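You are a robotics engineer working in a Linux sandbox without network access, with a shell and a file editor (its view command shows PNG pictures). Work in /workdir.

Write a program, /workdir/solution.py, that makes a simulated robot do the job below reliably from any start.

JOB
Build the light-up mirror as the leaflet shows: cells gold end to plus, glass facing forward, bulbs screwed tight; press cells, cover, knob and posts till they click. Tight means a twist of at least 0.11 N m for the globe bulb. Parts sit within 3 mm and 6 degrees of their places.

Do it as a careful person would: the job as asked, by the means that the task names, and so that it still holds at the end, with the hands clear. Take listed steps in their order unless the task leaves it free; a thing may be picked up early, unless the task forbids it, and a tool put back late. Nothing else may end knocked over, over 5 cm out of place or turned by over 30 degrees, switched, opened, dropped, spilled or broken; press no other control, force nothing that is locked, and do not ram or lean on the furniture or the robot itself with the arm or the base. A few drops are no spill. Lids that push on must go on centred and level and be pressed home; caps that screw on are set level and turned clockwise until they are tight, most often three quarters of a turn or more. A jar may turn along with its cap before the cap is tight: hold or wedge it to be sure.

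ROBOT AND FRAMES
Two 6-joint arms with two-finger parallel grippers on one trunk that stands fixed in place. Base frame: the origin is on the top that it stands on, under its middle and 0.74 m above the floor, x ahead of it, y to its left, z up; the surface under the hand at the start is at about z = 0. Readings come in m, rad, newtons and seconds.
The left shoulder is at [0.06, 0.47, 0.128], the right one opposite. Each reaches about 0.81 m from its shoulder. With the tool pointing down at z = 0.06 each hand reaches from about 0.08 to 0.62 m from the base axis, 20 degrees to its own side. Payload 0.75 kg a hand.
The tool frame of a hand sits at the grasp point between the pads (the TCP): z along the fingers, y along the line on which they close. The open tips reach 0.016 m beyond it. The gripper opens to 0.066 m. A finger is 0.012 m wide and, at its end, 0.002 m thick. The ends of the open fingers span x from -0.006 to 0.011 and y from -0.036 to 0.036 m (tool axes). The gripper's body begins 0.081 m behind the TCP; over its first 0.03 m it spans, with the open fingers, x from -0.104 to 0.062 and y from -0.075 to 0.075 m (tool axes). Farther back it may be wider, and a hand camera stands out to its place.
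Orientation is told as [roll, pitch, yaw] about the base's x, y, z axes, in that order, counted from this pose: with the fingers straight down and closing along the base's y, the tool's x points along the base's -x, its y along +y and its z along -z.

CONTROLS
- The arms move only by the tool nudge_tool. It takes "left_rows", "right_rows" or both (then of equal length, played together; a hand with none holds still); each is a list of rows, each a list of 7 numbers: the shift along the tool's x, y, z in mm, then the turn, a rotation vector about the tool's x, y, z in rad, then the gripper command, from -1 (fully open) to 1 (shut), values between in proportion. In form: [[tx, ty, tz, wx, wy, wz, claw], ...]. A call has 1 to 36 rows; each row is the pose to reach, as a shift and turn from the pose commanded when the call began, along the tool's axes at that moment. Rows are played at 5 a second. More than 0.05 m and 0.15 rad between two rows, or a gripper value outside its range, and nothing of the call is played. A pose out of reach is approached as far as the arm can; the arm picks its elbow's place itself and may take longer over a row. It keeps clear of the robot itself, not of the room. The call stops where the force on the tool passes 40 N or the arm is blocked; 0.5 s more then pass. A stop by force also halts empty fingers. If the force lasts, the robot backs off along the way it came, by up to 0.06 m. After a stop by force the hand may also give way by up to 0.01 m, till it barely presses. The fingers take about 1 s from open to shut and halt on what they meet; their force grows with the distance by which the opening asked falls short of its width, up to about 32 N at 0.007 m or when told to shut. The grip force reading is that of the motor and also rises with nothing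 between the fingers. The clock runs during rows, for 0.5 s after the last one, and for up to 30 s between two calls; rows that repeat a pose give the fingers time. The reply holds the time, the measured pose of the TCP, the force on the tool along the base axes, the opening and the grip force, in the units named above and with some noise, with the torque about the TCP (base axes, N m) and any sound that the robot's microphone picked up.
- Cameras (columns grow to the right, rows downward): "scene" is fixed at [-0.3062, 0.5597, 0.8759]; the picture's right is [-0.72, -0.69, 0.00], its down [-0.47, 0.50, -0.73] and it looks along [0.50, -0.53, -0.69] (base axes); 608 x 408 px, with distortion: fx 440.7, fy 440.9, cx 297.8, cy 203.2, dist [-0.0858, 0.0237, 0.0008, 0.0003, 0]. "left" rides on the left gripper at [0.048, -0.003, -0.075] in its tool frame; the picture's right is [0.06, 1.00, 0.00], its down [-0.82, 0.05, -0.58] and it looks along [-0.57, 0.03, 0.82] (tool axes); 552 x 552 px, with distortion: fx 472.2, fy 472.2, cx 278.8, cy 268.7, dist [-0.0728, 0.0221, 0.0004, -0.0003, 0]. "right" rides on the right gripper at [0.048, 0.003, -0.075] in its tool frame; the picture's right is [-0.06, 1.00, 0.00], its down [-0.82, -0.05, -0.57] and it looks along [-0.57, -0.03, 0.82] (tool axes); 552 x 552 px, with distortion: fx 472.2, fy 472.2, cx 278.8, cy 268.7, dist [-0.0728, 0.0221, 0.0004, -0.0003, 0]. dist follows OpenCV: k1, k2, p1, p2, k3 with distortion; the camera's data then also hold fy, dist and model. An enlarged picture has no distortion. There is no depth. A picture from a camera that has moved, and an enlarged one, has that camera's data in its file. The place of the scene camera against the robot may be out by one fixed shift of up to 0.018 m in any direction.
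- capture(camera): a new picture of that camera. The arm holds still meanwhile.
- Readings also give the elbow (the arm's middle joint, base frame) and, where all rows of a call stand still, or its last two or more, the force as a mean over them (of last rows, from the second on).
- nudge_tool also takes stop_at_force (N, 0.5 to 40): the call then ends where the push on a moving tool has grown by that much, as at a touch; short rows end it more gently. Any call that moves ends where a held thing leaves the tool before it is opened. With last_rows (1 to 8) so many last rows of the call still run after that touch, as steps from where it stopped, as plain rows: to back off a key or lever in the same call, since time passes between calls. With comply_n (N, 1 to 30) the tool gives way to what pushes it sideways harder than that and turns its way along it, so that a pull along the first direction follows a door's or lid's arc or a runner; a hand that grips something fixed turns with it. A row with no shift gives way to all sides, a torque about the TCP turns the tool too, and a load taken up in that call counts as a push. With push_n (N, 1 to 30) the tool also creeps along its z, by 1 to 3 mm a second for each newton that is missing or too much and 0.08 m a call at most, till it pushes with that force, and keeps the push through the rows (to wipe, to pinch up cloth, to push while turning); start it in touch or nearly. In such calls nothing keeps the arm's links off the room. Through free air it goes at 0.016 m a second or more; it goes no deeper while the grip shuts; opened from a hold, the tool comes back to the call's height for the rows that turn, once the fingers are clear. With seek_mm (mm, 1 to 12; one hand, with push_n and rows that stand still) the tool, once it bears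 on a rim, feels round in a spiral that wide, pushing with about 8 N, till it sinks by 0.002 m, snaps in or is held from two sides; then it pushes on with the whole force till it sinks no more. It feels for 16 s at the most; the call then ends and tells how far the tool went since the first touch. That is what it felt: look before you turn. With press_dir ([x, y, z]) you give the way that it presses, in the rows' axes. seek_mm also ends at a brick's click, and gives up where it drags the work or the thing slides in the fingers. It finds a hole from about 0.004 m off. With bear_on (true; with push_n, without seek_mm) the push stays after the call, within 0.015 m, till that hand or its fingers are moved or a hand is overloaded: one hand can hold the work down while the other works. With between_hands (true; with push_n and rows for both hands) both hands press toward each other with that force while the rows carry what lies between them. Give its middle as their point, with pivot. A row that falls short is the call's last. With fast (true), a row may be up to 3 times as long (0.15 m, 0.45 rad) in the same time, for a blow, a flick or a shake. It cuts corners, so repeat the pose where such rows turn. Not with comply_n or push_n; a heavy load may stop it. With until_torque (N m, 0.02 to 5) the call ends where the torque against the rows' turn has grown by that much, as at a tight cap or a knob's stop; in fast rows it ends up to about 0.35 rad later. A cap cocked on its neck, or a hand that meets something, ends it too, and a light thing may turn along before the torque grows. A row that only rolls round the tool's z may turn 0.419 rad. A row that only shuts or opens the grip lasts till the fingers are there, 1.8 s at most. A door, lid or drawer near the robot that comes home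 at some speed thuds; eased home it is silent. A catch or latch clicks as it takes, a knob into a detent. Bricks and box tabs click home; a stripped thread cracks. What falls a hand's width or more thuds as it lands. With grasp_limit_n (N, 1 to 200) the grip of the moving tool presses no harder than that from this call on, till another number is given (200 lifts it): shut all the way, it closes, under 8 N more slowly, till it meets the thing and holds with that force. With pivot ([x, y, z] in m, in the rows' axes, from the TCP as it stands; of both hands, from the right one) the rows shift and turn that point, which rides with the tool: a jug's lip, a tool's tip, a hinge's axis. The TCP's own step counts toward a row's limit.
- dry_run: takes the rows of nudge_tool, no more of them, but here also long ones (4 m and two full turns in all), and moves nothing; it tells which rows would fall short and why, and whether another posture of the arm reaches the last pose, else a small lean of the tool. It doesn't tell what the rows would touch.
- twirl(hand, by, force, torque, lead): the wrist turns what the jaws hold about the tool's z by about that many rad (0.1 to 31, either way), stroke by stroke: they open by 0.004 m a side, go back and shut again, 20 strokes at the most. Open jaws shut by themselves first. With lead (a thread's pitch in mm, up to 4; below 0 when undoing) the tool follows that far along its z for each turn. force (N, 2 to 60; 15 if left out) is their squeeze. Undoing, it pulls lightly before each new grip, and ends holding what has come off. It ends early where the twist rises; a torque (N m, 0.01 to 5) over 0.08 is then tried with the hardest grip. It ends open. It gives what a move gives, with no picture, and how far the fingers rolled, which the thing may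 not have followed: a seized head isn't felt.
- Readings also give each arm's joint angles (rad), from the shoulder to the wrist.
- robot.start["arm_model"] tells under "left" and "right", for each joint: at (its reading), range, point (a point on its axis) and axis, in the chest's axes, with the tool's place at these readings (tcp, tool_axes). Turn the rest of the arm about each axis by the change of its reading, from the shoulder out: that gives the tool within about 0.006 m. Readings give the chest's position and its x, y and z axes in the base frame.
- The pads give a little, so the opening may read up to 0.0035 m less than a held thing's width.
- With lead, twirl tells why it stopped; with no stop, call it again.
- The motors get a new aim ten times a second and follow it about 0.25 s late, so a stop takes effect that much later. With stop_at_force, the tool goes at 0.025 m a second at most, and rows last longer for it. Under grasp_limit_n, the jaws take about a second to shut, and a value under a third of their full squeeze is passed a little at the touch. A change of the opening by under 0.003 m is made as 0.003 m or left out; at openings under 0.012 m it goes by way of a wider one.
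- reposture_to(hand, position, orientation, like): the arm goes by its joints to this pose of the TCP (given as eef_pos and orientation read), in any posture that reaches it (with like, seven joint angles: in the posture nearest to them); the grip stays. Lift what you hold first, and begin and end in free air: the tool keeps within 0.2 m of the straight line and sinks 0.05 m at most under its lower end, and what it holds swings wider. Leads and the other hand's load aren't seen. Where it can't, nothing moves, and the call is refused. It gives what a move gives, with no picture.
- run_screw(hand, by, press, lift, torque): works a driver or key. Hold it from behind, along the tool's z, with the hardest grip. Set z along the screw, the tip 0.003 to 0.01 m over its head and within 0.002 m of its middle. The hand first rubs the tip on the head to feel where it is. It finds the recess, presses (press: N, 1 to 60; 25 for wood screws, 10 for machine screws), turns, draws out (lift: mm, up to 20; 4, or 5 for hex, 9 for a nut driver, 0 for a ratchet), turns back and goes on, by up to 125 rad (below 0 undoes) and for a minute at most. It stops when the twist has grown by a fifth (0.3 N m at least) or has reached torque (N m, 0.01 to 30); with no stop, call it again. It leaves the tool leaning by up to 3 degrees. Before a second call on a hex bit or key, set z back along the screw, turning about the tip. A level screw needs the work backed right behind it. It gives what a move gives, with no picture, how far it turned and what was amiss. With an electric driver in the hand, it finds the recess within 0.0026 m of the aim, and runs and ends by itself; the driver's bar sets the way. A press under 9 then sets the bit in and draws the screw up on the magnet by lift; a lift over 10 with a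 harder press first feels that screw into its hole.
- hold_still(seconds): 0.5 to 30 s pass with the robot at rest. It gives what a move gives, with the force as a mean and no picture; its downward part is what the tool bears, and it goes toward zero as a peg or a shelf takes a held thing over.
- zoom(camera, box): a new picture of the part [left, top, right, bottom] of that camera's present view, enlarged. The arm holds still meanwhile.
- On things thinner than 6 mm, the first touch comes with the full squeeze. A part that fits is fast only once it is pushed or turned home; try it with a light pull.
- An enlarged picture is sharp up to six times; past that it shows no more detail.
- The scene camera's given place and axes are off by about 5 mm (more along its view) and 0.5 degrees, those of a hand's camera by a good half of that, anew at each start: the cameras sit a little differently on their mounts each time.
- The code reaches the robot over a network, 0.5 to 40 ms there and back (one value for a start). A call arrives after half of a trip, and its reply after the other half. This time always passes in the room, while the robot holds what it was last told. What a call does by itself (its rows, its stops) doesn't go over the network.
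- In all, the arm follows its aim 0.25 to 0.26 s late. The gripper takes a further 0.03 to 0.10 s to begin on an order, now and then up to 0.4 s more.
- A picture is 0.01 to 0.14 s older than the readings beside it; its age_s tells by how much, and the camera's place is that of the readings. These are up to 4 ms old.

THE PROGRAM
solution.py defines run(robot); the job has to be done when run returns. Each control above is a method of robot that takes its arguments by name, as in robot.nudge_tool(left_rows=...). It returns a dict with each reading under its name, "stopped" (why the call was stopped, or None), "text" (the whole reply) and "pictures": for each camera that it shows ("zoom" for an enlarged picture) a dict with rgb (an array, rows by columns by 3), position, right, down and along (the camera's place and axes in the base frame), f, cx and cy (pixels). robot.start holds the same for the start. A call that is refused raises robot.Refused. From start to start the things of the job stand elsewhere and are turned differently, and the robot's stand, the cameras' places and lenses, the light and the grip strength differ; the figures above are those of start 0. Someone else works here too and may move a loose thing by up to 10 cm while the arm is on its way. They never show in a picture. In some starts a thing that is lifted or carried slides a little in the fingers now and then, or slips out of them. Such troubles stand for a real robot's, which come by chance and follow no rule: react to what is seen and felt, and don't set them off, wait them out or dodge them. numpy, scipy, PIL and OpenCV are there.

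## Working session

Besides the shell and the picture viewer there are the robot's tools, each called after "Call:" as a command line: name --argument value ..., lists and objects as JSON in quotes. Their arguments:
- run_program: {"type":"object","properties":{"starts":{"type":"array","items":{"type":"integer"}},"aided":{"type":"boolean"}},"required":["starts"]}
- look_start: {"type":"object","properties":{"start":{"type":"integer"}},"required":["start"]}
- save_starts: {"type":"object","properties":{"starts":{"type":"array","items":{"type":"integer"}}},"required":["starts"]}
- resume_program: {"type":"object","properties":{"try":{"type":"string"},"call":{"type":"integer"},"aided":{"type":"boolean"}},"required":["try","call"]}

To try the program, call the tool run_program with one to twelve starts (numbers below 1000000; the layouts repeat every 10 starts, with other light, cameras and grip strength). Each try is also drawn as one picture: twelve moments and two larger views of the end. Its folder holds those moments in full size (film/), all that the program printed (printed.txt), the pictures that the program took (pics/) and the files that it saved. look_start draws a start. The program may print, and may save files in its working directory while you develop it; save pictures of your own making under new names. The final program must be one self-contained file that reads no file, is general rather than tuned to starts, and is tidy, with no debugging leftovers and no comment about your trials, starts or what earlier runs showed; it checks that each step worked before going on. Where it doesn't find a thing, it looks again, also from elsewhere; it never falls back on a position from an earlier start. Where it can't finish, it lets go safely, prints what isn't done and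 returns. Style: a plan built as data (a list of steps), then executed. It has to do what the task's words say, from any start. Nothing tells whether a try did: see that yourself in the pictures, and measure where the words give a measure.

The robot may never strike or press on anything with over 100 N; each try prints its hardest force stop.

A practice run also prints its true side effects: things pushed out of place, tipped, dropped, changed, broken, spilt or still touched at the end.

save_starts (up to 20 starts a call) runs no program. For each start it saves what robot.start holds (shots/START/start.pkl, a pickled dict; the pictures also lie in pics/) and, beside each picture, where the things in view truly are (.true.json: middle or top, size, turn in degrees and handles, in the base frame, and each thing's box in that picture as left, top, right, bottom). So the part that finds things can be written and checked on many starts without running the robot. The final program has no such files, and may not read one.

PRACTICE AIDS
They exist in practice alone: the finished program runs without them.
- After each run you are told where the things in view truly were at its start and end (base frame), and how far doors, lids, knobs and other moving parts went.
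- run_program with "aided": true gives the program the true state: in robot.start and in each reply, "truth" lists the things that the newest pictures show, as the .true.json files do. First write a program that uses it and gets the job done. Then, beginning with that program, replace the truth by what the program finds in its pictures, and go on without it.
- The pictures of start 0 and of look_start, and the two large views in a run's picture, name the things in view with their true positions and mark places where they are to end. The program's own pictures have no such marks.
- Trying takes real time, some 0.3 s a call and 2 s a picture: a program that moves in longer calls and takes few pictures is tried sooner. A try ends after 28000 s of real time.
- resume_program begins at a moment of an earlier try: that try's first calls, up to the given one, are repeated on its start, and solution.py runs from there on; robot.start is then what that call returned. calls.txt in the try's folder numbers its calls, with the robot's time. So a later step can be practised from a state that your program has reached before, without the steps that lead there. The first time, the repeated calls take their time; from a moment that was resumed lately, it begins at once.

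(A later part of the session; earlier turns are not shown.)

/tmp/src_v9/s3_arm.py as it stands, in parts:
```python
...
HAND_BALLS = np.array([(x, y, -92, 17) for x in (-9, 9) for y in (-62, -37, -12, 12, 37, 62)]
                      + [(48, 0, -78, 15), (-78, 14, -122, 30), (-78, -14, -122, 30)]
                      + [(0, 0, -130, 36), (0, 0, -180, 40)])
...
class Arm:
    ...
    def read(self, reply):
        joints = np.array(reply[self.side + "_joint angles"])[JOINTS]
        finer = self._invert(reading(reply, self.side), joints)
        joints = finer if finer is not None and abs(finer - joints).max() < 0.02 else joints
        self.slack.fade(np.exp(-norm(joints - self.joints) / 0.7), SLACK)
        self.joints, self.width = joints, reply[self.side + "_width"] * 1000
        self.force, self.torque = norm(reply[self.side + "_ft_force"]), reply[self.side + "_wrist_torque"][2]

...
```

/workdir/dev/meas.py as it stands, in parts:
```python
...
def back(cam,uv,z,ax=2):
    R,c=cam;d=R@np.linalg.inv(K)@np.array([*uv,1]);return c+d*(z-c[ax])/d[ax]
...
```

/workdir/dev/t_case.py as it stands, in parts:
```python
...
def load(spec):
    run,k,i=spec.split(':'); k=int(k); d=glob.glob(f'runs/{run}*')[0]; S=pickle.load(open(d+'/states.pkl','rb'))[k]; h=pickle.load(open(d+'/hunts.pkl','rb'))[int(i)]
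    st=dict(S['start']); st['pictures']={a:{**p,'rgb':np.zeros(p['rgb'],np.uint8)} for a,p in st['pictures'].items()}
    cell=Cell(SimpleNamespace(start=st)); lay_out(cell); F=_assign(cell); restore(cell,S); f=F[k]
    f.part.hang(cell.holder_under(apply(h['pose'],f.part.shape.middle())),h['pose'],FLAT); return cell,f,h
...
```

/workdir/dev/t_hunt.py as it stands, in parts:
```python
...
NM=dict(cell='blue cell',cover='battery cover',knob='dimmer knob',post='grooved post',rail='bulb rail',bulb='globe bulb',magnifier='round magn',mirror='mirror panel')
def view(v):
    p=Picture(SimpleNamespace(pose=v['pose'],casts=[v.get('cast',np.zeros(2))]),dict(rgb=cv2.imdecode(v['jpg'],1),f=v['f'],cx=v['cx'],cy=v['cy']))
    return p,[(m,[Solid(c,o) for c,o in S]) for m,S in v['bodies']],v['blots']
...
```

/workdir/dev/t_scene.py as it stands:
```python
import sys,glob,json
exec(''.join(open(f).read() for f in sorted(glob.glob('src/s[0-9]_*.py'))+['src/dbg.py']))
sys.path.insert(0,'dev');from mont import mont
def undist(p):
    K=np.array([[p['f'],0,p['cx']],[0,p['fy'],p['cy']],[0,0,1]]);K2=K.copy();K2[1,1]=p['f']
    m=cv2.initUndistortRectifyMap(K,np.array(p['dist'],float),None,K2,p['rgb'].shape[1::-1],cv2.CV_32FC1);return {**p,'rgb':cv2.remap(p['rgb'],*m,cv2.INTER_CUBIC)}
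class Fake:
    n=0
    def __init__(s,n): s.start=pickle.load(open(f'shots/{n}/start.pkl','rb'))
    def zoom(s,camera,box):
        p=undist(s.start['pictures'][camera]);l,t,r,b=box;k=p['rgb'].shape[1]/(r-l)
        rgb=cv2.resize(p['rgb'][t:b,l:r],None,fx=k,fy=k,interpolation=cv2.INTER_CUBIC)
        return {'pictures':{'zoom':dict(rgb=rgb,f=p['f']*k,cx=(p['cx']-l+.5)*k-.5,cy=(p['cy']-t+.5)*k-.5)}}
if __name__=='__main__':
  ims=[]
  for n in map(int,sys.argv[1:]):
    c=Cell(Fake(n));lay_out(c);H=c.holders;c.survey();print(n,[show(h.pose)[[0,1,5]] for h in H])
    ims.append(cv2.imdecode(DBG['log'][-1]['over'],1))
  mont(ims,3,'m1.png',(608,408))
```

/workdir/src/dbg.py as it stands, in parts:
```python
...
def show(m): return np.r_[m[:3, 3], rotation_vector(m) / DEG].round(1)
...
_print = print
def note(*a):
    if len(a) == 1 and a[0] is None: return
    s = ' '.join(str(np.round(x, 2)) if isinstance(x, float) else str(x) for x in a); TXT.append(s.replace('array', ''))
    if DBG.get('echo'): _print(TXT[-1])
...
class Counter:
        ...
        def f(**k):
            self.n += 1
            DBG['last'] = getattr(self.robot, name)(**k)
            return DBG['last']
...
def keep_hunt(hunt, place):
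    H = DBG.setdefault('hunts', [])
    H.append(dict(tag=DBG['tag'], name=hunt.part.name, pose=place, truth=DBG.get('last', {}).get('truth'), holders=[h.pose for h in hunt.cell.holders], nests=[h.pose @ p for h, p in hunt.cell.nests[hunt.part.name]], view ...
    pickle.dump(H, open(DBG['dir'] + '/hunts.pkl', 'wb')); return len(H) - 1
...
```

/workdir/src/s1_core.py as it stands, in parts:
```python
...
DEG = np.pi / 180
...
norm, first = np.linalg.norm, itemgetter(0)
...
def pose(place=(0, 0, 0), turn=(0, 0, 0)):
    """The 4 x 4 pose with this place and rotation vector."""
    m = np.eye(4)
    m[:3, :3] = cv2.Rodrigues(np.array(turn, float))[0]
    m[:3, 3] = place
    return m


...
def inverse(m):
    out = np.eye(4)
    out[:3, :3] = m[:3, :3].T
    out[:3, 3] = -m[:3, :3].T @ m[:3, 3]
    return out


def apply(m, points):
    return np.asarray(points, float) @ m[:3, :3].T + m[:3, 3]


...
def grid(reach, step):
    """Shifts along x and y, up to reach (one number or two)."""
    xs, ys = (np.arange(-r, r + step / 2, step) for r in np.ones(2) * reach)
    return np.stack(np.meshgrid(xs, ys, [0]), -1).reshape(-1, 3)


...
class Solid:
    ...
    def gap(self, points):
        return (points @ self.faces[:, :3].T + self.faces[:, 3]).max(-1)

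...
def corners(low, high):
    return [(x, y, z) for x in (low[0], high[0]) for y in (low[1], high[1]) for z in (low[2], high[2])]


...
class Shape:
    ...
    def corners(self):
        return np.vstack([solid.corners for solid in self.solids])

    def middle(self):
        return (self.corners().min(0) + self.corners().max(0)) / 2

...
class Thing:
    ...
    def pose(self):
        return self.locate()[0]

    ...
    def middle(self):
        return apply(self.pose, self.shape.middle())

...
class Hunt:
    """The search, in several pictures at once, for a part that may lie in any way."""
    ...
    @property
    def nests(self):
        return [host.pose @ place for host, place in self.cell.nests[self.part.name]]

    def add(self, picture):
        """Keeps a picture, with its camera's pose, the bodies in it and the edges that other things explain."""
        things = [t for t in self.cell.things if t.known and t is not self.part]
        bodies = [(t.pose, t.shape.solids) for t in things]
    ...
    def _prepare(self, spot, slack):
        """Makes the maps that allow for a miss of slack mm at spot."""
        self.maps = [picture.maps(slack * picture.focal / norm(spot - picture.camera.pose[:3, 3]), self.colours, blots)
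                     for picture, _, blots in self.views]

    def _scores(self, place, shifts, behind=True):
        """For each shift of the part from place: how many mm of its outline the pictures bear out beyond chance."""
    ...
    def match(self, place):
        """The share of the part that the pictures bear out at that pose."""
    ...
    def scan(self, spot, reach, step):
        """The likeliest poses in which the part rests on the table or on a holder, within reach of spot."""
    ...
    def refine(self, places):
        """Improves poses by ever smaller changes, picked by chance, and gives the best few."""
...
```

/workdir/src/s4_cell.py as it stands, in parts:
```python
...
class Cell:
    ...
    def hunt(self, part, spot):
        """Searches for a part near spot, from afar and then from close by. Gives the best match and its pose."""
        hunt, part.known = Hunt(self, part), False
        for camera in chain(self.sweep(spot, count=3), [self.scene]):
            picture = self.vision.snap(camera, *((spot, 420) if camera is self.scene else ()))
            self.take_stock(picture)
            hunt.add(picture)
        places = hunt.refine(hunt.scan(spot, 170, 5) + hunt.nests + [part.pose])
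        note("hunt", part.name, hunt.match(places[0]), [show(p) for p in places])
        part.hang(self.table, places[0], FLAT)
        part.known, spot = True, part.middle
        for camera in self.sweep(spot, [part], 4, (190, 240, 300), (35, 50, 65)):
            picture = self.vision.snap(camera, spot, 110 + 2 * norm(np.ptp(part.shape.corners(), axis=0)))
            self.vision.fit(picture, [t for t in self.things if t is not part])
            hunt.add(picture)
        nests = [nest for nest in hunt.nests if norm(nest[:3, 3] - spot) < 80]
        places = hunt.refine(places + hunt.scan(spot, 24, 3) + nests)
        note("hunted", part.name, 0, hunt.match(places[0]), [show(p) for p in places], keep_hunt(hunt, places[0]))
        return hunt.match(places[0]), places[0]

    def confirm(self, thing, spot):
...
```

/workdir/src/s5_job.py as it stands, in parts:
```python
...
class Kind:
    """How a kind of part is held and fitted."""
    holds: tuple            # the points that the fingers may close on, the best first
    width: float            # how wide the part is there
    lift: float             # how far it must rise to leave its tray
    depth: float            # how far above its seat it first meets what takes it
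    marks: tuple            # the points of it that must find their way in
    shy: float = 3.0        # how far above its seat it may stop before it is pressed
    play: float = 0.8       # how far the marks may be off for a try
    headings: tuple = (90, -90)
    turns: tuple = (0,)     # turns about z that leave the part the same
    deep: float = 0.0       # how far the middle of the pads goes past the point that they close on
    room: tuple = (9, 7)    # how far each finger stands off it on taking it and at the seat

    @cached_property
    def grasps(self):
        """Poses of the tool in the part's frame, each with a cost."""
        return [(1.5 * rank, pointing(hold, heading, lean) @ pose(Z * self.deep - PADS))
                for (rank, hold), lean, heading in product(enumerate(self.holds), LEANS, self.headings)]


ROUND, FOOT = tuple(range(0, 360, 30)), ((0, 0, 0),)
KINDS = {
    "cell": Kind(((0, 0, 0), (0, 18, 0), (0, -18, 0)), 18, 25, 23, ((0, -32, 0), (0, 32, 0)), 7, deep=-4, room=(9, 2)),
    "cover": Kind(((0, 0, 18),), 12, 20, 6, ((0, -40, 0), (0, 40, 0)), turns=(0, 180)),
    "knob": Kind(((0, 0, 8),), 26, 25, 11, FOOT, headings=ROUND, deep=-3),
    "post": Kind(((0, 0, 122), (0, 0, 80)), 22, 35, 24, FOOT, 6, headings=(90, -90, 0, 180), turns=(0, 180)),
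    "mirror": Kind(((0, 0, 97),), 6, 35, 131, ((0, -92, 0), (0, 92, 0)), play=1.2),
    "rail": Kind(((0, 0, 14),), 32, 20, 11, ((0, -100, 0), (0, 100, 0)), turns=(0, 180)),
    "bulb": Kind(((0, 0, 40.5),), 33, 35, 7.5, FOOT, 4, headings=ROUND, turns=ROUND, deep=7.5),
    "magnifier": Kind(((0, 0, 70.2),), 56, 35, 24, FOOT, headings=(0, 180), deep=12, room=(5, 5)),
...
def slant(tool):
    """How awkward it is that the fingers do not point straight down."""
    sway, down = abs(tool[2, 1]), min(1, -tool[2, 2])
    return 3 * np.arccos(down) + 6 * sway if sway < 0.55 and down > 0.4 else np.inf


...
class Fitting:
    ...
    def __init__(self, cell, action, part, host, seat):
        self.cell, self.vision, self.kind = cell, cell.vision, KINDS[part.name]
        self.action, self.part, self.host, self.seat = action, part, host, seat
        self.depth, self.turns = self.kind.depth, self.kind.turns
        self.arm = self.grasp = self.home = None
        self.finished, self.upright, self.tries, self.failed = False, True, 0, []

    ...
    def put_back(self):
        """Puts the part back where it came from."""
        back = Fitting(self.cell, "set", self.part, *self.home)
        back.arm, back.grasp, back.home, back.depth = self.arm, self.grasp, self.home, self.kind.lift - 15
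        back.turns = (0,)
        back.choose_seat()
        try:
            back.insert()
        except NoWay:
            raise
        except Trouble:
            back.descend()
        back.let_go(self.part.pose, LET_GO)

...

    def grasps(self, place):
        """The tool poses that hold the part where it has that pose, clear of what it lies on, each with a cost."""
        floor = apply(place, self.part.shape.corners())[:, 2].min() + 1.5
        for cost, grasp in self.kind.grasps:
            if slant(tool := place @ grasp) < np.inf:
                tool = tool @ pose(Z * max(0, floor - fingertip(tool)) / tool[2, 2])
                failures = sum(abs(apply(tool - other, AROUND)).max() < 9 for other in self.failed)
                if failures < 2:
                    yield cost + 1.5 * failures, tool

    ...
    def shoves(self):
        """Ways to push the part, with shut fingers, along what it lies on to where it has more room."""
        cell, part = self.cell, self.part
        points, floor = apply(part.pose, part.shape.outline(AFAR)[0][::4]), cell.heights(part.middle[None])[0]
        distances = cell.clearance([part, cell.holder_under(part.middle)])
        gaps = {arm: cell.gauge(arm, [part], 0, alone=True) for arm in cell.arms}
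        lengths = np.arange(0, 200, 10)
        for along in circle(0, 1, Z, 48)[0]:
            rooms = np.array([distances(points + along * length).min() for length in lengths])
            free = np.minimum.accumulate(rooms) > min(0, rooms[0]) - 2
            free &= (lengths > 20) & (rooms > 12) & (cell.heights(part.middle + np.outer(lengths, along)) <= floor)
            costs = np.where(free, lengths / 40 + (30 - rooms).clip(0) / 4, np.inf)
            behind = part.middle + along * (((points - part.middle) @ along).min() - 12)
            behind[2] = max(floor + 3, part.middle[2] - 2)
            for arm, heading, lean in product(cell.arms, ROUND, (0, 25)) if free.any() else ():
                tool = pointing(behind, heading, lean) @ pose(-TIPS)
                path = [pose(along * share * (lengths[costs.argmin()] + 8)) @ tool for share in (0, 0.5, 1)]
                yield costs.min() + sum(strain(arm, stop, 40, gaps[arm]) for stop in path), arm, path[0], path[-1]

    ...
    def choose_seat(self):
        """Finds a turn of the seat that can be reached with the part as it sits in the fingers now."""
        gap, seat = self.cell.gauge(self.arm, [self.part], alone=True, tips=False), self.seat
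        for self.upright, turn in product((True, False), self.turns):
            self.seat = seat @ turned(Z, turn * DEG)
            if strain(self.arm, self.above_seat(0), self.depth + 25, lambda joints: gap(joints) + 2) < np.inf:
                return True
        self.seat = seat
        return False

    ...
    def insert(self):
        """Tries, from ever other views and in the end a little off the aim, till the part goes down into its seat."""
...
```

```bash
cd /workdir; export OMP_NUM_THREADS=1 OPENBLAS_NUM_THREADS=1; sh build.sh src/dbg.py; cat > dev/t_nest.py <<'E'
exec(open('dev/t_hunt.py').read().split("def replay")[0])
import re
for d in sorted(sum([glob.glob(f'runs/{r}*') for r in sys.argv[1:]],[])):
    try: H=pickle.load(open(d+'/hunts.pkl','rb'))
    except Exception: continue
    for i,h in enumerate(H):
        near=[n for n in h['nests'] if norm(n[:3,3]-h['pose'][:3,3])<45]
        if not near or not isinstance(h.get('views'),list): continue
        k=re.match(r'\d+',h['tag']).group()
        try: cell,f,_=load(f'{d[5:]}:{k}:{i}')
        except Exception as e: continue
        hunt=Hunt(cell,f.part); hunt.views=[view(v) for v in h['views'][-4:]]; hunt._prepare(h['pose'][:3,3],0.8)
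        best=[]
        for n in near:
            sh=grid(3,0.5); sh=np.vstack([sh+Z*z for z in(-1,0,1)]); sc=hunt._scores(n,sh); best.append((sc.max(),pose(sh[sc.argmax()])@n,sh[sc.argmax()]))
        s,n,sh=max(best,key=first); c=apply(h['pose'],f.part.shape.middle())
        T=[t_ for v in h['views'][::-1] for t_ in v['truth'] or [] if NM[f.part.name] in t_['name']]; tr=min(T,key=lambda t:norm(np.array(t['centre'])*1000-c),default=None)
        _print(d[5:],i,f.part.name,'best %.2f %.0f nest %.2f %.0f'%(hunt.match(h['pose']),hunt._scores(h['pose'],np.zeros((1,3)))[0],hunt.match(n),s),sh,'off %.0f'%abs(apply(h['pose']-n,f.part.shape.corners())).max() if f.part.shape.axis is None else 'tilt %.0f'%(np.arccos(min(1,(h['pose'][:3,:3]@f.part.shape.axis)@(n[:3,:3]@f.part.shape.axis)))/DEG),tr and (round(tr['centre'][2]*1000),tr['yaw'],tr['tilt']),flush=True)
E
timeout 550 python dev/t_nest.py 033 2>&1 | cut -c1-130
```

```text
033_start70 0 cover best 0.93 1329 nest 0.93 1270 [-0.5 -2.  -1. ] off 87 (33, -90.0, 0)
033_start70 1 post best 0.85 934 nest 0.85 922 [0.5 0.  0. ] off 0 (84, -95.0, 0)
033_start70 3 rail best 0.90 2354 nest 0.89 2325 [0.  1.5 0. ] off 1 (40, -5.0, 0)
033_start70 4 bulb best 0.77 206 nest 0.76 190 [0. 0. 0.] tilt 18 (35, -95.0, 0)
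033_start70 6 bulb best 0.66 135 nest 0.63 137 [1. 1. 0.] tilt 2 (35, -90.0, 0)
033_start70 8 bulb best 0.52 73 nest 0.50 84 [1.5 1.  0. ] tilt 40 (35, -90.0, 0)
033_start70 12 bulb best 0.58 112 nest 0.56 93 [0.5 1.  1. ] tilt 8 (35, -90.0, 0)
033_start70 14 bulb best 0.76 219 nest 0.75 181 [0. 0. 0.] tilt 3 (35, -80.0, 0)
033_start70 15 magnifier best 0.85 659 nest 0.85 647 [ 0.5  0.  -1. ] off 1 (55, -6.0, 0)
033_start71 0 cover best 0.94 1313 nest 0.94 1296 [-0.5 -2.5 -1. ] off 88 (33, -92.0, 0)
033_start71 1 post best 0.85 930 nest 0.85 924 [ 0.5 -0.5  0. ] off 28 (84, -77.0, 0)
033_start71 2 post best 0.84 894 nest 0.84 905 [-0.5 -0.5 -1. ] off 0 (84, -77.0, 0)
033_start71 3 mirror best 0.95 1209 nest 0.94 1209 [-1. -1. -1.] off 1 (66, 13.0, 0)
033_start71 4 rail best 0.92 2134 nest 0.37 -49 [0.5 0.5 0. ] off 249 (40, 15.0, 0)
033_start71 5 rail best 0.92 2475 nest 0.39 58 [0.5 2.  1. ] off 24 (40, 15.0, 0)
033_start71 6 rail best 0.88 2355 nest 0.39 34 [ 2.5 -1.5 -1. ] off 28 (40, 15.0, 0)
033_start71 7 rail best 0.89 2260 nest 0.38 39 [ 1.  1. -1.] off 26 (40, 15.0, 0)
033_start71 8 rail best 0.90 2353 nest 0.38 -3 [ 2.5 -1.5 -1. ] off 27 (40, 15.0, 0)
033_start72 0 cover best 0.94 1311 nest 0.94 1297 [ 0.5 -2.  -1. ] off 86 (33, -90.0, 0)
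033_start72 2 post best 0.86 986 nest 0.86 976 [0.5 0.  0. ] off 0 (84, -96.0, 0)
033_start72 3 post best 0.85 918 nest 0.86 927 [ 0.5 -0.5  0. ] off 1 (84, -96.0, 0)
033_start72 4 mirror best 0.94 1175 nest 0.94 1184 [ 2.  -0.5  0. ] off 1 (66, -6.0, 0)
033_start72 5 rail best 0.93 2453 nest 0.84 1946 [ 1.  3. -1.] off 5 (40, -6.0, 0)
033_start72 6 rail best 0.89 2436 nest 0.85 2200 [0.5 2.  1. ] off 3 (40, -7.0, 0)
033_start72 12 bulb best 0.51 84 nest 0.37 9 [3.  0.5 0. ] tilt 41 (35, -6.0, 75)
033_start72 16 bulb best 0.76 190 nest 0.77 194 [0.  0.5 0. ] tilt 1 (35, -79.0, 0)
033_start72 17 magnifier best 0.96 1168 nest 0.32 -84 [-3. -2. -1.] off 79 (28, -67.0, 90)
033_start73 0 cover best 0.93 1287 nest 0.92 1270 [ 0. -1.  0.] off 1 (33, -95.0, 0)
033_start73 1 post best 0.86 966 nest 0.85 954 [0.5 0.  0. ] off 25 (84, -88.0, 0)
033_start73 2 post best 0.89 1015 nest 0.89 1015 [0. 0. 0.] off 1 (84, -88.0, 0)
033_start73 3 mirror best 0.92 1265 nest 0.52 333 [-1.  3. -1.] off 9 (65, 1.0, 6)
033_start73 4 rail best 0.92 2340 nest 0.72 1472 [-0.5  3.  -1. ] off 245 (40, 2.0, 0)
033_start73 5 rail best 0.93 2402 nest 0.87 2077 [ 0.  3. -1.] off 245 (40, 3.0, 0)
033_start73 6 rail best 0.93 2398 nest 0.80 1792 [0. 2. 1.] off 5 (40, 4.0, 0)
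033_start73 7 bulb best 0.71 178 nest 0.72 172 [ 0.   0.5 -1. ] tilt 17 (35, -110.0, 0)
033_start73 8 bulb best 0.72 182 nest 0.71 167 [0. 0. 0.] tilt 13 (35, -110.0, 0)
033_start73 9 bulb best 0.54 104 nest 0.43 62 [ 3.  3. -1.] tilt 44 (194, 160.0, 72)
033_start73 10 bulb best 0.57 119 nest 0.54 103 [1.  1.5 0. ] tilt 41 (194, 160.0, 72)
033_start73 12 bulb best 0.51 69 nest 0.49 63 [0. 1. 1.] tilt 17 (35, -96.0, 0)
033_start73 16 bulb best 0.54 86 nest 0.53 97 [1.5 0.5 1. ] tilt 3 (35, -96.0, 0)
033_start73 18 bulb best 0.77 224 nest 0.77 189 [0. 0. 0.] tilt 1 (35, -90.0, 0)
033_start73 19 magnifier best 0.83 605 nest 0.83 606 [ 0.5  0.  -1. ] off 0 (55, 2.0, 0)
033_start74 0 cover best 0.93 1399 nest 0.93 1300 [ 0. -2. -1.] off 92 (33, -95.0, 0)
033_start74 1 post best 0.84 930 nest 0.84 924 [0. 0. 0.] off 0 (84, -94.0, 0)
033_start74 2 post best 0.85 945 nest 0.84 936 [ 0.  0. -1.] off 1 (84, -94.0, 0)
033_start74 3 mirror best 0.93 1264 nest 0.52 304 [ 0. -3.  1.] off 9 (65, -4.0, 6)
033_start74 4 rail best 0.90 2325 nest 0.66 1251 [ 1.  3. -1.] off 7 (40, -3.0, 0)
033_start74 5 bulb best 0.79 208 nest 0.80 207 [0.5 0.  0. ] tilt 1 (35, -90.0, 0)
033_start75 0 cover best 0.93 1365 nest 0.93 1298 [ 0.5  0.5 -1. ] off 2 (33, -86.0, 0)
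033_start75 1 post best 0.85 952 nest 0.85 897 [0. 0. 0.] off 1 (84, -74.0, 0)
033_start75 2 rail best 0.95 2612 nest 0.42 350 [-3.  3. -1.] off 16 (40, 19.0, 0)
033_start75 3 rail best 0.95 2532 nest 0.64 1127 [-3.  3. -1.] off 10 (40, 18.0, 0)
033_start75 4 bulb best 0.74 177 nest 0.73 171 [0. 0. 0.] tilt 1 (35, -85.0, 0)
033_start75 5 bulb best 0.79 205 nest 0.78 191 [0. 0. 0.] tilt 1 (35, -86.0, 0)
033_start75 6 magnifier best 0.84 616 nest 0.83 580 [ 1.5 -3.  -1. ] off 3 (55, 19.0, 3)
033_start76 0 cover best 0.91 1291 nest 0.91 1241 [-1.   0.5  0. ] off 91 (33, -94.0, 0)
033_start76 1 post best 0.85 961 nest 0.85 903 [0. 0. 0.] off 30 (84, -70.0, 0)
033_start76 2 post best 0.84 896 nest 0.82 837 [ 0.  0. -1.] off 30 (84, -71.0, 0)
033_start76 3 mirror best 0.81 1010 nest 0.41 41 [-3.  3. -1.] off 7 (65, 19.0, 6)
033_start76 5 mirror best 0.62 650 nest 0.12 -523 [ 2. -3.  1.] off 75 (68, 25.0, 44)
033_start76 8 mirror best 0.47 152 nest 0.20 -313 [3.  2.5 0. ] off 32 (68, 21.0, 42)
033_start76 10 mirror best 0.65 441 nest 0.26 -278 [ 3. -3. -1.] off 65 (67, 20.0, 42)
033_start76 13 mirror best 0.50 301 nest 0.14 -374 [ 1.   0.5 -1. ] off 63 (67, 20.0, 42)
033_start76 15 mirror best 0.48 191 nest 0.28 -264 [ 3. -3. -1.] off 196 (67, 20.0, 43)
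033_start76 22 rail best 0.64 1004 nest 0.61 1017 [-2.  3. -1.] off 2 (40, 19.0, 0)
033_start76 25 bulb best 0.75 217 nest 0.75 187 [0.5 0.5 0. ] tilt 46 (35, -108.0, 0)
033_start76 26 bulb best 0.70 176 nest 0.34 10 [ 0.  3. -1.] tilt 76 (194, 128.0, 76)
033_start76 27 bulb best 0.59 114 nest 0.36 3 [ 2.  3. -1.] tilt 15 (194, 128.0, 76)
033_start76 35 bulb best 0.67 161 nest 0.32 -7 [ 2.5  3.  -1. ] tilt 81 (194, 130.0, 76)
033_start76 36 bulb best 0.68 170 nest 0.35 5 [ 0.5  3.  -1. ] tilt 77 (194, 130.0, 76)
033_start76 42 bulb best 0.57 94 nest 0.55 103 [ 1.5  1.5 -1. ] tilt 36 (35, -94.0, 0)
033_start76 44 bulb best 0.77 211 nest 0.76 182 [0. 0. 0.] tilt 0 (35, -75.0, 0)
033_start76 45 magnifier best 0.71 454 nest 0.66 392 [-1.5 -3.   0. ] off 3 (55, 15.0, 4)
033_start76 46 magnifier best 0.71 454 nest 0.66 378 [-1.5 -3.   0. ] off 2 (55, 15.0, 4)
033_start76 49 magnifier best 0.72 457 nest 0.67 398 [-1.5 -3.   0. ] off 3 (55, 15.0, 4)
033_start76 50 magnifier best 0.72 436 nest 0.67 367 [-1.5 -3.   0. ] off 3 (55, 15.0, 4)
033_start76 51 magnifier best 0.74 465 nest 0.72 436 [ 0.5 -3.   0. ] off 2 (55, 14.0, 3)
033_start76 52 magnifier best 0.69 435 nest 0.69 424 [ 0.5 -3.  -1. ] off 2 (55, 8.0, 3)
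033_start76 53 magnifier best 0.72 457 nest 0.70 428 [ 0.5 -3.  -1. ] off 2 (55, 8.0, 3)
033_start76 54 magnifier best 0.69 434 nest 0.69 418 [ 0.5 -2.5  0. ] off 2 (55, 8.0, 3)
033_start76 56 magnifier best 0.71 457 nest 0.71 446 [ 0.5 -3.  -1. ] off 1 (55, 8.0, 3)
033_start76 57 magnifier best 0.67 399 nest 0.66 380 [ 0.5 -3.   0. ] off 2 (55, 8.0, 3)
033_start77 0 cover best 0.94 1357 nest 0.91 1229 [-1.5 -2.   0. ] off 95 (33, -98.0, 0)
033_start77 1 post best 0.87 975 nest 0.87 940 [0.  0.5 0. ] off 2 (84, -86.0, 0)
033_start77 2 mirror best 0.94 1173 nest 0.94 1182 [-1.5 -1.  -1. ] off 2 (66, 4.0, 0)
033_start77 3 rail best 0.90 2345 nest 0.34 -11 [-1.5  3.  -1. ] off 12 (40, 4.0, 0)
033_start77 4 rail best 0.89 2325 nest 0.43 207 [-3.  3. -1.] off 265 (40, 1.0, 0)
033_start77 5 bulb best 0.70 177 nest 0.71 167 [ 0.5  0.5 -1. ] tilt 27 (35, -84.0, 0)
033_start77 6 bulb best 0.74 181 nest 0.75 183 [0.5 0.  0. ] tilt 3 (35, -84.0, 0)
033_start77 7 bulb best 0.79 225 nest 0.81 211 [ 0.5 -0.5  0. ] tilt 30 (35, -112.0, 0)
033_start77 8 bulb best 0.68 138 nest 0.43 72 [ 1. -3. -1.] tilt 16 (194, -43.0, 73)
033_start77 11 bulb best 0.59 105 nest 0.54 99 [1.5 1.  0. ] tilt 3 (35, -96.0, 0)
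033_start77 15 bulb best 0.58 108 nest 0.52 113 [1.5 0.  1. ] tilt 14 (35, -96.0, 0)
033_start77 16 bulb best 0.51 73 nest 0.49 77 [-1.  1.  0.] tilt 16 (35, -96.0, 0)
033_start77 20 bulb best 0.59 102 nest 0.53 90 [1. 1. 1.] tilt 31 (35, -96.0, 0)
033_start77 24 bulb best 0.56 95 nest 0.51 89 [1.5 0.  0. ] tilt 13 (35, -96.0, 0)
033_start77 25 bulb best 0.52 65 nest 0.51 84 [-1.5  0.5  0. ] tilt 34 (35, -96.0, 0)
033_start77 26 magnifier best 0.86 638 nest 0.84 602 [ 0.5 -3.  -1. ] off 2 (55, 4.0, 3)
```

```bash
cd /workdir; sh_(){ echo "=== $1"; awk -v a="^== $2 " -v b="^== $3 " '$0~a{f=1} $0~b{f=0} f' runs/033_start$1/dbg.txt | grep -v "^  #\|steady\|^  File\|^    \|Traceback\|^$\|down\|run_path\|^hunt " | sed 's/  */ /g' | cut -c1-$5 | head -$4; }; sh_ 76 6 7 28 150; sh_ 73 6 7 24 150;  sh_ 72 16 17 60 130; sh_ 77 16 17 40 130
```

```text
=== 76
== 6 mirror set call 517 1119.6
grasp left 10/10 2.86 24 [ 0. -1.1 105.3 122. 122. -10.7] [45. -0. 30. 0. 0. 0.]
fetch miss [ 0.06 -0.33 0.55]
at grasp [-0.14 -0.19 0.73]
 ! 531 nudge_tool {'stopped': 'let fall'}
DROP 6 mirror 42.92
PRINT mirror: the left arm was stopped
== 6 mirror set call 531 1147.8
hunted mirror 0 0.83 [([156.2, 338.3, 4.8, -6.5, 2.8, 109.7]), ([153.6, 339.6, 5.1, -5.2, 2.8, 110. ]), ([153.7, 342.5, 5.3, -4.6, 1.3, 110.1])] 3
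grasp left 13/10 3.63 24 [ -0. -1.1 105.3 122. 122. -10.7] [45. 0. 30. 0. 0. 0.]
fetch miss [-1.16 -0.74 0.99]
fetch miss [-1.02 0.44 0.31]
at grasp [-1.52 -0.63 0.17]
held 5.0 [ 0.7 2.5 -1.1 0.1 -0.4 -0.1]
 ! 577 nudge_tool {'stopped': 'stopped in row 5 (left hand): the held thing left the tool; the commanded pose is now the measured one'}
PRINT mirror: the left arm was stopped
== 6 mirror set call 577 1298.7
hunted mirror 0 0.51 [([127.2, 379.6, -0.5, -13.9, 8.5, 114.5])] 4
hunted mirror 0 0.62 [([130.6, 375.8, -3.8, -15.7, 9.7, 113.7]), ([125.5, 381.7, -7. , -6.5, -10.4, -63.8]), ([137.6, 358.1, -1.4, -16.6, -20.5, -66. 
hunted mirror 0 0.23 [([536.3, 402.1, 18.2, 7.7, -6. , 12. ]), ([536.7, 397.8, 17.5, 4.5, -5.4, 7.6]), ([517. , 387.7, 16.2, 2.9, 4.5, 5.8])] 6
hunted mirror 0 0.41 [([-59.6, 89.6, 2.3, -0.1, -1.6, -0.3]), ([-60.5, 87.6, 3.9, -1.3, -0.7, 0.9]), ([-58.8, 118.6, 11.5, 8.3, -2.3, -0.3])] 7
hunted mirror 0 0.48 [([263.4, 9.3, 14.7, 0.3, -0.5, -0. ]), ([263.4, -19.8, 14.3, 0. , -0.3, -0.3]), ([264.2, -19. , 14. , 1.5, -0.3, 2.1])] 8
hunted mirror 0 0.5 [([-121.8, -37.6, 5. , -3.3, -5.7, 169.9]), ([-123.2, -38.3, 5.4, -2.7, -7.3, 169.4]), ([-115.8, -41.8, 5.5, -6.6, -5.2, 171.5])] 
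hunted mirror 0 0.65 [([260.2, 1.5, 7.5, -0.3, 17.6, -0. ]), ([260.4, 3.6, 7.4, 0.9, 17.4, -0.6]), ([256.3, -4.6, 5.5, -5.4, 20.8, 0.1])] 10
hunted mirror 0 0.29 [([ 73.5, -362.7, -4.7, 2.1, -1.3, 83. ])] 11
hunted mirror 0 0.37 [([ 336.9, -164.4, 12.7, 2.9, -3.1, -1.4]), ([ 338. , -165.1, 21.2, 6.4, -1.1, -2.9]), ([ 338.1, -161.4, 23.6, 8.3, -0.5, -4.8])]
grasp left 20/10 4.69 24 [ -0. -1.1 105.3 122. 122. -10.7] [45. 0. 30. 0. 0. 0.]
PRINT mirror: it is not as it was
=== 73
== 6 mirror set call 510 1087.7
grasp left 10/10 2.65 24 [ 0. -1.1 105.3 122. 122. -10.7] [45. -0. 30. 0. 0. 0.]
fetch miss [-0.18 -0.7 0.57]
at grasp [ 0.32 -0.64 -0.61]
 ! 525 nudge_tool {'stopped': 'let fall'}
DROP 6 mirror 35.04
PRINT mirror: the left arm was stopped
== 6 mirror set call 525 1121.9
hunted mirror 0 0.92 [([141.1, 310.7, 5.2, -4.7, 4.9, 91.4]), ([140.6, 307.5, 6.1, -5.9, 6.5, 91.2]), ([141. , 304.7, 7.2, -7.5, 7.3, 91.4])] 3
grasp left 11/10 3.32 24 [ 0. -1.1 105.3 122. 122. -10.7] [45. 0. 30. 0. 0. 0.]
fetch miss [-1.41 0.37 -0.71]
fetch miss [-0.95 0.04 -2.08]
at grasp [-0.72 -0.67 3.23]
held 5.0 [ 1.5 1.8 -1.4 0.2 -0.7 0.1]
held 5.0 [ 2.3 2.1 -1.4 0.4 -1.1 0. ]
held 5.0 [ 1.8 0.6 -1.9 0.8 -0.9 0.1]
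held 5.0 [ 1.4 0. -1.2 0.7 -0.7 0.1]
hover [ -0.59 -0.28 133.78 -0.03 -0.28 134.43]
held 5.0 [ 1.1 -0.6 -1.1 0.3 -0.4 0.2]
lowered [-1.35 0.5 -1.01 -0.79 0.48 1.27]
left [-0.6 0. -0.8 0.3 0.1 -0.3]
=== 72
== 16 magnifier set call 1352 3406.9
grasp left 15/15 5.62 66 [ -1.4 0. 65.7 178.5 -0. 23.5] [-30. -92. 6. 0. 0. 0.]
fetch miss [ 0.16 0.01 -0.21]
at grasp [ 0.28 0.91 -0.49]
 ! 1366 nudge_tool {'stopped': 'let fall'}
DROP 16 magnifier 46.24
PRINT magnifier: the left arm was stopped
== 16 magnifier set call 1366 3436.6
hunted magnifier 0 0.96 [([134.2, 251.2, 28. , -18. , 88.6, 17.8]), ([217.9, 211.2, 24.7, -78.6, 59.1, 82.2]), ([179.5, 210.9, 26.
grasp left 55/35 7.98 66 [ -8.5 -0. 86.6 -0. 145. 0. ] [-30. -92. 6. 0. 0. 0.]
fetch miss [-0.17 0.31 -1.14]
at grasp [0.18 0.5 1.02]
held 52.8 [ 0.5 1. 0.4 0.9 -0.8 0.2]
held 52.8 [ 0.7 0.9 0.4 0.8 -1. 0.3]
held 52.8 [ 0.8 0.9 -0.1 0.8 -0.9 0.2]
held 52.8 [ 1.1 0.8 -0.1 0.7 -1.2 0.2]
hover [ 0.96 0.78 27.28]
hover [ 0.07 0.71 25.14]
held 52.8 [ 2.4 0. 0.3 0.2 -2.4 0.3]
lowered [-0.45 -2.34 23.55]
held 52.8 [ 4.8 0.1 0.5 0.2 -3.4 0.2]
 ! 1457 nudge_tool {'left hand out of reach, approached as far as the arm can': "row 3 (row 3: the arm would meet the robot's body
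PRINT magnifier: the left arm was stopped
== 16 magnifier set call 1457 3669.8
held 52.5 [ 3.6 0.3 0.7 0.3 -3.5 0.1]
held 52.5 [ 4.3 0.3 0.3 0.3 -4. -0.2]
held 52.5 [ 3.9 0.3 0.2 0.2 -3.6 -0. ]
 ! 1485 nudge_tool {'left hand out of reach, approached as far as the arm can': "row 3 (row 3: the arm would meet the robot's body
PRINT magnifier: the left arm was stopped
== 16 magnifier set call 1485 3722.6
held 52.5 [ 4. 0.6 0.8 0.5 -3.8 0.1]
held 52.5 [ 4.6 0.6 0.7 0.5 -4.3 -0. ]
 ! 1506 nudge_tool {'left hand out of reach, approached as far as the arm can': "row 4 (row 4: the arm would meet the robot's body
PRINT magnifier: the left arm was stopped
== 16 magnifier set call 1506 3758.6
held 52.5 [ 4.7 0.5 1. 0.4 -4.5 0. ]
held 52.5 [ 4.9 0.5 0.2 0.4 -4.6 0. ]
 ! 1525 nudge_tool {'left hand out of reach, approached as far as the arm can': "row 5 (row 5: the arm would meet the robot's body
PRINT magnifier: the left arm was stopped
== 16 magnifier set call 1525 3788.0
held 52.5 [ 4.9 0.4 1.1 0.4 -4.8 0. ]
held 52.5 [ 5.6 0.5 0.2 0.4 -5.1 0. ]
held 52.2 [ 5.8 0.5 0.9 0.4 -5. 0.2]
hover [ 0.59 0.93 27.36]
hover [ 0.25 0.71 29.41]
held 51.8 [ 8.1 -0.1 2. 0.1 -7.4 -0.1]
lowered [-0.41 -0.41 12.51]
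held 51.8 [ 9. -0.7 2.1 -0.4 -7.3 -0.4]
hover [-0.41 -0.26 27.02]
 ! 1591 nudge_tool {'stopped': 'stopped in row 4 (left hand): the held thing left the tool; the commanded pose is now the measured
PRINT magnifier: the left arm was stopped
PRINT LOST the magnifier cannot be fitted
PRINT not done: screw bulb, set bulb, screw bulb, screw bulb, set bulb, screw bulb, set magnifier
=== 77
== 16 magnifier set call 1496 4170.9
grasp left 15/15 3.9 66 [ -1.4 0. 65.7 178.5 -0. 23.5] [-30. -92. 6. 0. 0. 0.]
fetch miss [-0.07 0.05 -0.18]
at grasp [ 1.05 -0.2 1.14]
 ! 1510 nudge_tool {'stopped': 'let fall'}
DROP 16 magnifier 41.73
PRINT magnifier: the left arm was stopped
== 16 magnifier set call 1510 4213.4
hunted magnifier 0 0.85 [([168.3, 266.4, 5.1, 1.9, -0.9, 95.5]), ([223.1, 225.6, 34.9, -88.1, 20.9, 133.5]), ([226.9, 238.6, 34. ,
grasp left 17/15 5.64 66 [ -1.4 0. 65.7 178.5 -0. 23.5] [-30. -92. 6. 0. 0. 0.]
fetch miss [0.7 0.61 0.06]
at grasp [1.06 0.54 1.26]
held 51.5 [ 0.2 -2.7 1.9 -2.1 0.6 0.9]
narrow way 15
held 51.5 [ 0.2 -2.7 2.2 -2.1 0.9 0.8]
held 51.3 [ 0. -2.8 -0. -2. 0.7 0.9]
held 51.3 [ 0.7 -3. -0.1 -2.2 0.4 0.8]
hover [-0.38 -0.02 27.33]
held 51.0 [ 0.9 -3.3 -0.5 -2.4 0.2 0.6]
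lowered [-0.55 0.23 -0.02]
left [-0.2 0.4 0.3 0.1 0.2 0.9]
 ! 1596 nudge_tool {'left hand out of reach, approached as far as the arm can': "row 22 (row 22: the arm can't take that pose from
PRINT on leaving: the left arm was stopped
PRINT not done: screw bulb, set bulb, screw bulb, set bulb, screw bulb, set bulb, screw bulb
```

```bash
cd /workdir; export OMP_NUM_THREADS=1 OPENBLAS_NUM_THREADS=1; python - <<'E'
import sys; sys.path.insert(0,'dev'); from sub import *
sub(k,'''    def nests(self):
        return [host.pose @ place for host, place in self.cell.nests[self.part.name]]
''','''    def nests(self):
        """The places made for the part, but for those in which another of its kind sits."""
        others = [t.pose for t in self.cell.things if t.name == self.part.name and t is not self.part]
        nests = [host.pose @ place for host, place in self.cell.nests[self.part.name]]
        return [nest for nest in nests if all(norm((nest - other)[:3, 3]) > 12 for other in others)]
''')
sub(c,'''        nests = [nest for nest in hunt.nests if norm(nest[:3, 3] - spot) < 80]
        places = hunt.refine(places + hunt.scan(spot, 24, 3) + nests)
        note("hunted", part.name, 0, hunt.match(places[0]), [show(p) for p in places], keep_hunt(hunt, places[0]))
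        return hunt.match(places[0]), places[0]
''','''        nests = [nest for nest in hunt.nests if norm(apply(nest, part.shape.middle()) - spot) < 80]
        place = hunt.refine(places + hunt.scan(spot, 24, 3) + nests)[0]
        note("hunted", part.name, 0, hunt.match(place), show(place), "nests", [round(hunt.match(n), 2) for n in nests], keep_hunt(hunt, place))
        return max([(hunt.match(place), place)] + [(hunt.match(nest) + 0.03, nest) for nest in nests], key=first)
''')
sub(c,'''        """Searches for a part near spot, from afar and then from close by. Gives the best match and its pose."""''','''        """Searches for a part near spot, from afar and then from close by. Gives the best match and its pose.
        A place that is made for the part wins if it matches about as well."""''')
sub(j,'''    room: tuple = (9, 7)    # how far each finger stands off it on taking it and at the seat
''','''    room: tuple = (9, 7)    # how far each finger stands off it on taking it and at the seat
    askew: float = 90.0     # by how many degrees it may lean as it is put in
''')
sub(j,'''    "rail": Kind(((0, 0, 14),), 32, 20, 11, ((0, -100, 0), (0, 100, 0)), turns=(0, 180)),''','''    "rail": Kind(((0, 0, 14), (0, 50, 14), (0, -50, 14)), 32, 20, 11, ((0, -100, 0), (0, 100, 0)), turns=(0, 180)),''')
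sub(j,'''headings=ROUND, turns=ROUND, deep=7.5),''','''headings=ROUND, turns=ROUND, deep=7.5, askew=5),''')
sub(j,'''        for self.upright, turn in product((True, False), self.turns):
''','''        may_lean = (self.grasp @ inverse(self.arm.pose) @ self.part.pose)[2, 2] > np.cos(self.kind.askew * DEG)
        for self.upright, turn in product((True, not may_lean), self.turns):
''')
sub(j,'''        for cost, grasp in self.kind.grasps:
            if slant(tool := place @ grasp) < np.inf:
''','''        for cost, grasp in self.kind.grasps:
            if slant(tool := place @ grasp) < np.inf and self.spares(grasp):
''')
sub(j,'''    def grasps(self, place):
''','''    def spares(self, grasp):
        """Whether the hand, behind its fingers, stays clear of the part."""
        centres, radii = apply(grasp, HAND_BALLS[:, :3]), HAND_BALLS[:, 3]
        return all((solid.gap(centres) > radii).all() for solid in self.part.shape.solids)

    def grasps(self, place):
''')
sub(j,'''            behind = part.middle + along * (((points - part.middle) @ along).min() - 12)
''','''            ahead, aside = ((points - part.middle) @ axis for axis in (along, np.cross(Z, along)))
            behind = part.middle + along * (ahead[abs(aside) < 14].min(initial=0) - 12)
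''')
E
cat dev/resume.py; cat src/only.py; sed -n '/^class Solid/,/^def corners/p' src/s1_core.py
```

```text
"""python dev/resume.py RUN K [extra files] : builds a solution.py that goes on from step K of that run"""
import sys,pickle,glob,base64,zlib,subprocess
d=glob.glob(f'/workdir/runs/{sys.argv[1]}*')[0]; k=int(sys.argv[2])
S=pickle.load(open(d+'/states.pkl','rb'))[k]; S['k']=k
open('/tmp/state.py','w').write('import base64, zlib\nSTATE = pickle.loads(zlib.decompress(base64.b64decode(%r)))\n'%base64.b64encode(zlib.compress(pickle.dumps(S))))
subprocess.run(['sh','/workdir/build.sh','src/dbg.py','/tmp/state.py']+sys.argv[3:]); print(d.split('/')[-1],'call',S['call'])
def only(robot):
    return range(17) if robot.start['pictures']['scene']['position'][1] > 0 else range(4, 17)
class Solid:
    """A convex body that hides what lies behind it, except through the openings in its top."""

    def __init__(self, corners, openings=()):
        self.corners = np.array(corners, float)
        self.faces = np.unique(ConvexHull(self.corners).equations.round(6), axis=0)
        self.openings = np.array(openings, float).reshape(-1, 4)

    def gap(self, points):
        return (points @ self.faces[:, :3].T + self.faces[:, 3]).max(-1)

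    def hides(self, eye, points):
        at_eye = self.faces[:, :3] @ eye + self.faces[:, 3] + 0.35
        rate = (points - eye) @ self.faces[:, :3].T
        crossing = -at_eye / np.where(abs(rate) < 1e-9, 1e-9, rate)
        enter = np.where(rate < -1e-9, crossing, 0).max(1).clip(0)
        leave = np.where(rate < -1e-9, 1, crossing).min(1).clip(None, 1)
        hidden = enter < leave
        entry = eye + enter[:, None] * (points - eye)
        for opening in self.openings:
            within = [(abs(p[:, :2] - opening[:2]) < opening[2:] + 0.2).all(1) for p in (entry, points)]
            hidden &= ~(within[0] & within[1])
        return hidden


def unhidden(eye, points, bodies):
    """Which points no body hides from eye. A body is a pose with a list of solids."""
    free = np.ones(len(points), bool)
    for place, solids in bodies:
        to_body = inverse(place)
        own_eye, ends = apply(to_body, eye), apply(to_body, points)
        for solid in solids:
            free[free] = ~solid.hides(own_eye, ends[free])
    return free


def split_like(sets, mask):
    """Cuts a mask of the stacked sets into one for each."""
    return np.split(mask, np.cumsum([len(points) for points in sets])[:-1])


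def corners(low, high):
```

```bash
cd /workdir; export OMP_NUM_THREADS=1 OPENBLAS_NUM_THREADS=1; python - <<'E'
import sys; sys.path.insert(0,'dev'); from sub import *
sub(j,'''        may_lean = (self.grasp @ inverse(self.arm.pose) @ self.part.pose)[2, 2] > np.cos(self.kind.askew * DEG)
        for self.upright, turn in product((True, not may_lean), self.turns):
''','''        may_lean = (self.grasp @ inverse(self.arm.pose) @ self.part.pose)[2, 2] > np.cos(self.askew * DEG)
        for self.upright, turn in product((True, False) if may_lean else (True,), self.turns):
''')
sub(j,'''        self.depth, self.turns = self.kind.depth, self.kind.turns
''','''        self.depth, self.turns, self.askew = self.kind.depth, self.kind.turns, self.kind.askew
''')
sub(j,'''        back.turns = (0,)
''','''        back.turns, back.askew = (0,), 90
''')
E
sh build.sh src/dbg.py; cat dev/t_fake.py | head -30; (time python dev/t_fake.py 1 12 16 2>&1 | tail -8) 2>&1 | cut -c1-200; python dev/t_case.py 033_start71:7:4 033_start72:7:5 033_start73:7:4 033_start71:16:9 033_start72:16:17 033_start72:8:7
```

```text
# kinematic dry run without pictures: checks reach, routes and grasps
exec(open('dev/t_scene.py').read().split("if __name__")[0])
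import json
class Ideal(Fake):
    def __init__(s,n): super().__init__(n);s.state={k:v for k,v in s.start.items()};s.state.update(stopped=None,text='',left_wrist_torque=[0,0,.4],right_wrist_torque=[0,0,.4]);s.cmd={};s.rows=0
    def _set(s,side,m):
        a=[a for a in s.cell.arms if a.side==side][0];q=a._invert(m,a.joints if a.command is None else a.aim);assert q is not None
        s.cmd[side]=m;q=q-a.lag;m=a._chain(q)[0];r=(m@FINGERS_DOWN)[:3,:3]
        s.state[side+'_eef_pos']=m[:3,3]/1000;s.state[side+'_orientation']=[np.arctan2(r[2,1],r[2,2]),-np.arcsin(r[2,0]),np.arctan2(r[1,0],r[0,0])];s.state[side+'_joint angles']=np.insert(q,2,0)
    def reposture_to(s,hand,position,orientation,like): s._set(hand,reading({hand+'_eef_pos':position,hand+'_orientation':orientation},hand));return dict(s.state)
    Refused=ValueError
    def hold_still(s,**k): return dict(s.state)
    def twirl(s,**k): return dict(s.state,stopped='tight')
    def nudge_tool(s,**k):
        for side in('left','right'):
            if side+'_rows' in k:
                r=k[side+'_rows'][-1];s.rows+=len(k[side+'_rows'])+2.5;s.state['clock']=s.rows/5
                if side in s.cmd: s._set(side,s.cmd[side]@pose(r[:3],r[3:6]))
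                s.state[side+'_width']=max((1-r[6])*.033,s.hold if r[6]==1 else 0)
        return dict(s.state,stopped='torque' if 'until_torque' in k else None)
def only(robot): return range(17)
Cell.calibrate=lambda s,a:None
Vision.snap=lambda s,*a,**k:None
Vision.fit=lambda s,*a,**k:defaultdict(lambda:Sight(100,1,1))
def acq(s,p,things,*a,**k):
    if not things[0].known:
        t=json.load(open(f'shots/{N}/pics/000_scene.true.json'));t=t if isinstance(t,list) else t['things'];nm={'bulb tray':'bulb holder','frame tray':'frame holder'}.get(things[0].name)
        x=[x for x in t if x['name']==nm]
        things[0].hang(None,pose((x[0]['centre'][0]*1000,x[0]['centre'][1]*1000,0),Z*(x[0]['yaw']+90)*DEG) if x else pose((176,0,0)),FLAT)
    for t in things: t.known=True
EXC  AttributeError("'NoneType' object has no attribute 'camera'")
real 0 pics 0
12 0.0 []
EXC  AttributeError("'NoneType' object has no attribute 'camera'")
real 0 pics 0
16 0.0 []

real	0m0.833s
user	0m0.689s
sys	0m0.126s
033_start71:7:4 rail [182. 241.  40.] D5 0
033_start72:7:5 rail [164. 199.  40.] D4 0
033_start73:7:4 rail [146. 197.  40.] D5 0
033_start71:16:9 magnifier [155. 309.  28.] D9 0
033_start72:16:17 magnifier [179. 270.  28.] D8 0
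033_start72:8:7 bulb [ 185. -230.   35.] D7 0
```

```bash
cd /workdir; export OMP_NUM_THREADS=1 OPENBLAS_NUM_THREADS=1; sed -i 's/^Vision.snap=lambda s,\*a,\*\*k:None/&\nVision.balance=lambda *a:None/' dev/t_fake.py; (time python dev/t_fake.py 1 12 16 13 15 2>&1 | tail -12) 2>&1 | cut -c1-330
cat > /tmp/x_rail.py <<'E'
from dataclasses import replace
KINDS["rail"] = replace(KINDS["rail"], holds=((0, 50, 14),))
def only(robot): return [7]
E
python dev/resume.py 032_start70 7 /tmp/x_rail.py
```

```text
the mirror is built
real 31 pics 0
12 880.1 ['right 0/0', 'right 0/0', 'right 0/0', 'right 0/0', 'left 18/18', 'left 0/0', 'left 10/10', 'left 0/0', 'right 26/26', 'right 10/10', 'right 0/0', 'right 0/0', 'left 15/15']
the mirror is built
real 34 pics 0
16 911.7 ['right 0/0', 'right 0/0', 'right 0/0', 'right 0/0', 'left 18/18', 'left 0/0', 'left 10/10', 'left 0/0', 'right 26/26', 'right 10/10', 'right 0/0', 'right 0/0', 'left 15/15', 'way 15']
the mirror is built
real 25 pics 0
13 870.2 ['right 0/0', 'right 0/0', 'right 0/0', 'right 0/0', 'left 18/18', 'left 0/0', 'left 10/10', 'left 0/0', 'right 26/26', 'right 10/10', 'right 0/0', 'right 0/0', 'left 15/15', 'way 15']
the mirror is built
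real 34 pics 0
15 901.0 ['right 0/0', 'right 0/0', 'right 0/0', 'right 0/0', 'left 18/18', 'left 0/0', 'left 10/10', 'left 0/0', 'right 26/26', 'right 10/10', 'right 0/0', 'right 0/0', 'left 15/15']

real	2m6.349s
user	2m4.096s
sys	0m1.465s
032_start70 call 516
```

Call:
resume_program --try "032_start70" --call 516

```text
start 70: the program ran to its end; ended at 1045 s after 64 calls; force stops 0; side effects: none; picture: runs/035_start70/film.png
truly, at the start (base frame, m): mirror panel middle [0.176, 0.325, 0.066], turned -6.0 degrees; bulb rail middle [0.163, 0.202, 0.04], turned -6.0 degrees; round magnifier middle [0.17, 0.264, 0.055], turned -6.0 degrees; blue cell middle [0.153, -0.197, 0.031], turned -90.0 degrees; blue cell middle [0.153, -0.283, 0.031], turned -90.0 degrees; battery cover middle [0.079, -0.205, 0.033], turned -90.0 degrees; dimmer knob middle [0.079, -0.295, 0.031], turned -90.0 degrees; grooved post middle [0.085, 0.272, 0.084], turned -96.0 degrees; grooved post middle [0.254, 0.255, 0.084], turned -96.0 degrees; globe bulb middle [0.212, -0.2, 0.035], turned -90.0 degrees; globe bulb middle [0.212, -0.28, 0.035], turned -90.0 degrees; globe bulb middle [0.272, -0.2, 0.035], turned -90.0 degrees; globe bulb middle [0.272, -0.28, 0.035], turned -90.0 degrees; bulb holder middle [0.167, -0.24, 0.014], turned -90.0 degrees; frame holder middle [0.17, 0.264, 0.012], turned -96.0 degrees
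truly, at the end (base frame, m): mirror panel middle [0.222, -0.001, 0.09], turned -90.0 degrees; bulb rail middle [0.221, -0.001, 0.166], turned -90.0 degrees; round magnifier middle [0.169, 0.265, 0.055], turned -6.0 degrees; battery cover middle [0.151, 0.062, 0.035], turned 90.0 degrees; dimmer knob middle [0.146, -0.03, 0.039], turned -90.0 degrees; grooved post middle [0.221, 0.1, 0.084], turned -90.0 degrees; grooved post middle [0.221, -0.1, 0.084], turned -90.0 degrees; globe bulb middle [0.212, -0.2, 0.035], turned -90.0 degrees; globe bulb middle [0.212, -0.28, 0.035], turned -90.0 degrees; globe bulb middle [0.272, -0.2, 0.035], turned -90.0 degrees; globe bulb middle [0.272, -0.28, 0.035], turned -90.0 degrees; frame holder middle [0.169, 0.265, 0.012], turned -96.0 degrees; bulb holder middle [0.167, -0.24, 0.014], turned -90.0 degrees; mirror leaflet middle [0.434, 0.016, 0.133], turned -93.0 degrees
the mirror is built
real 125 pics 17
```

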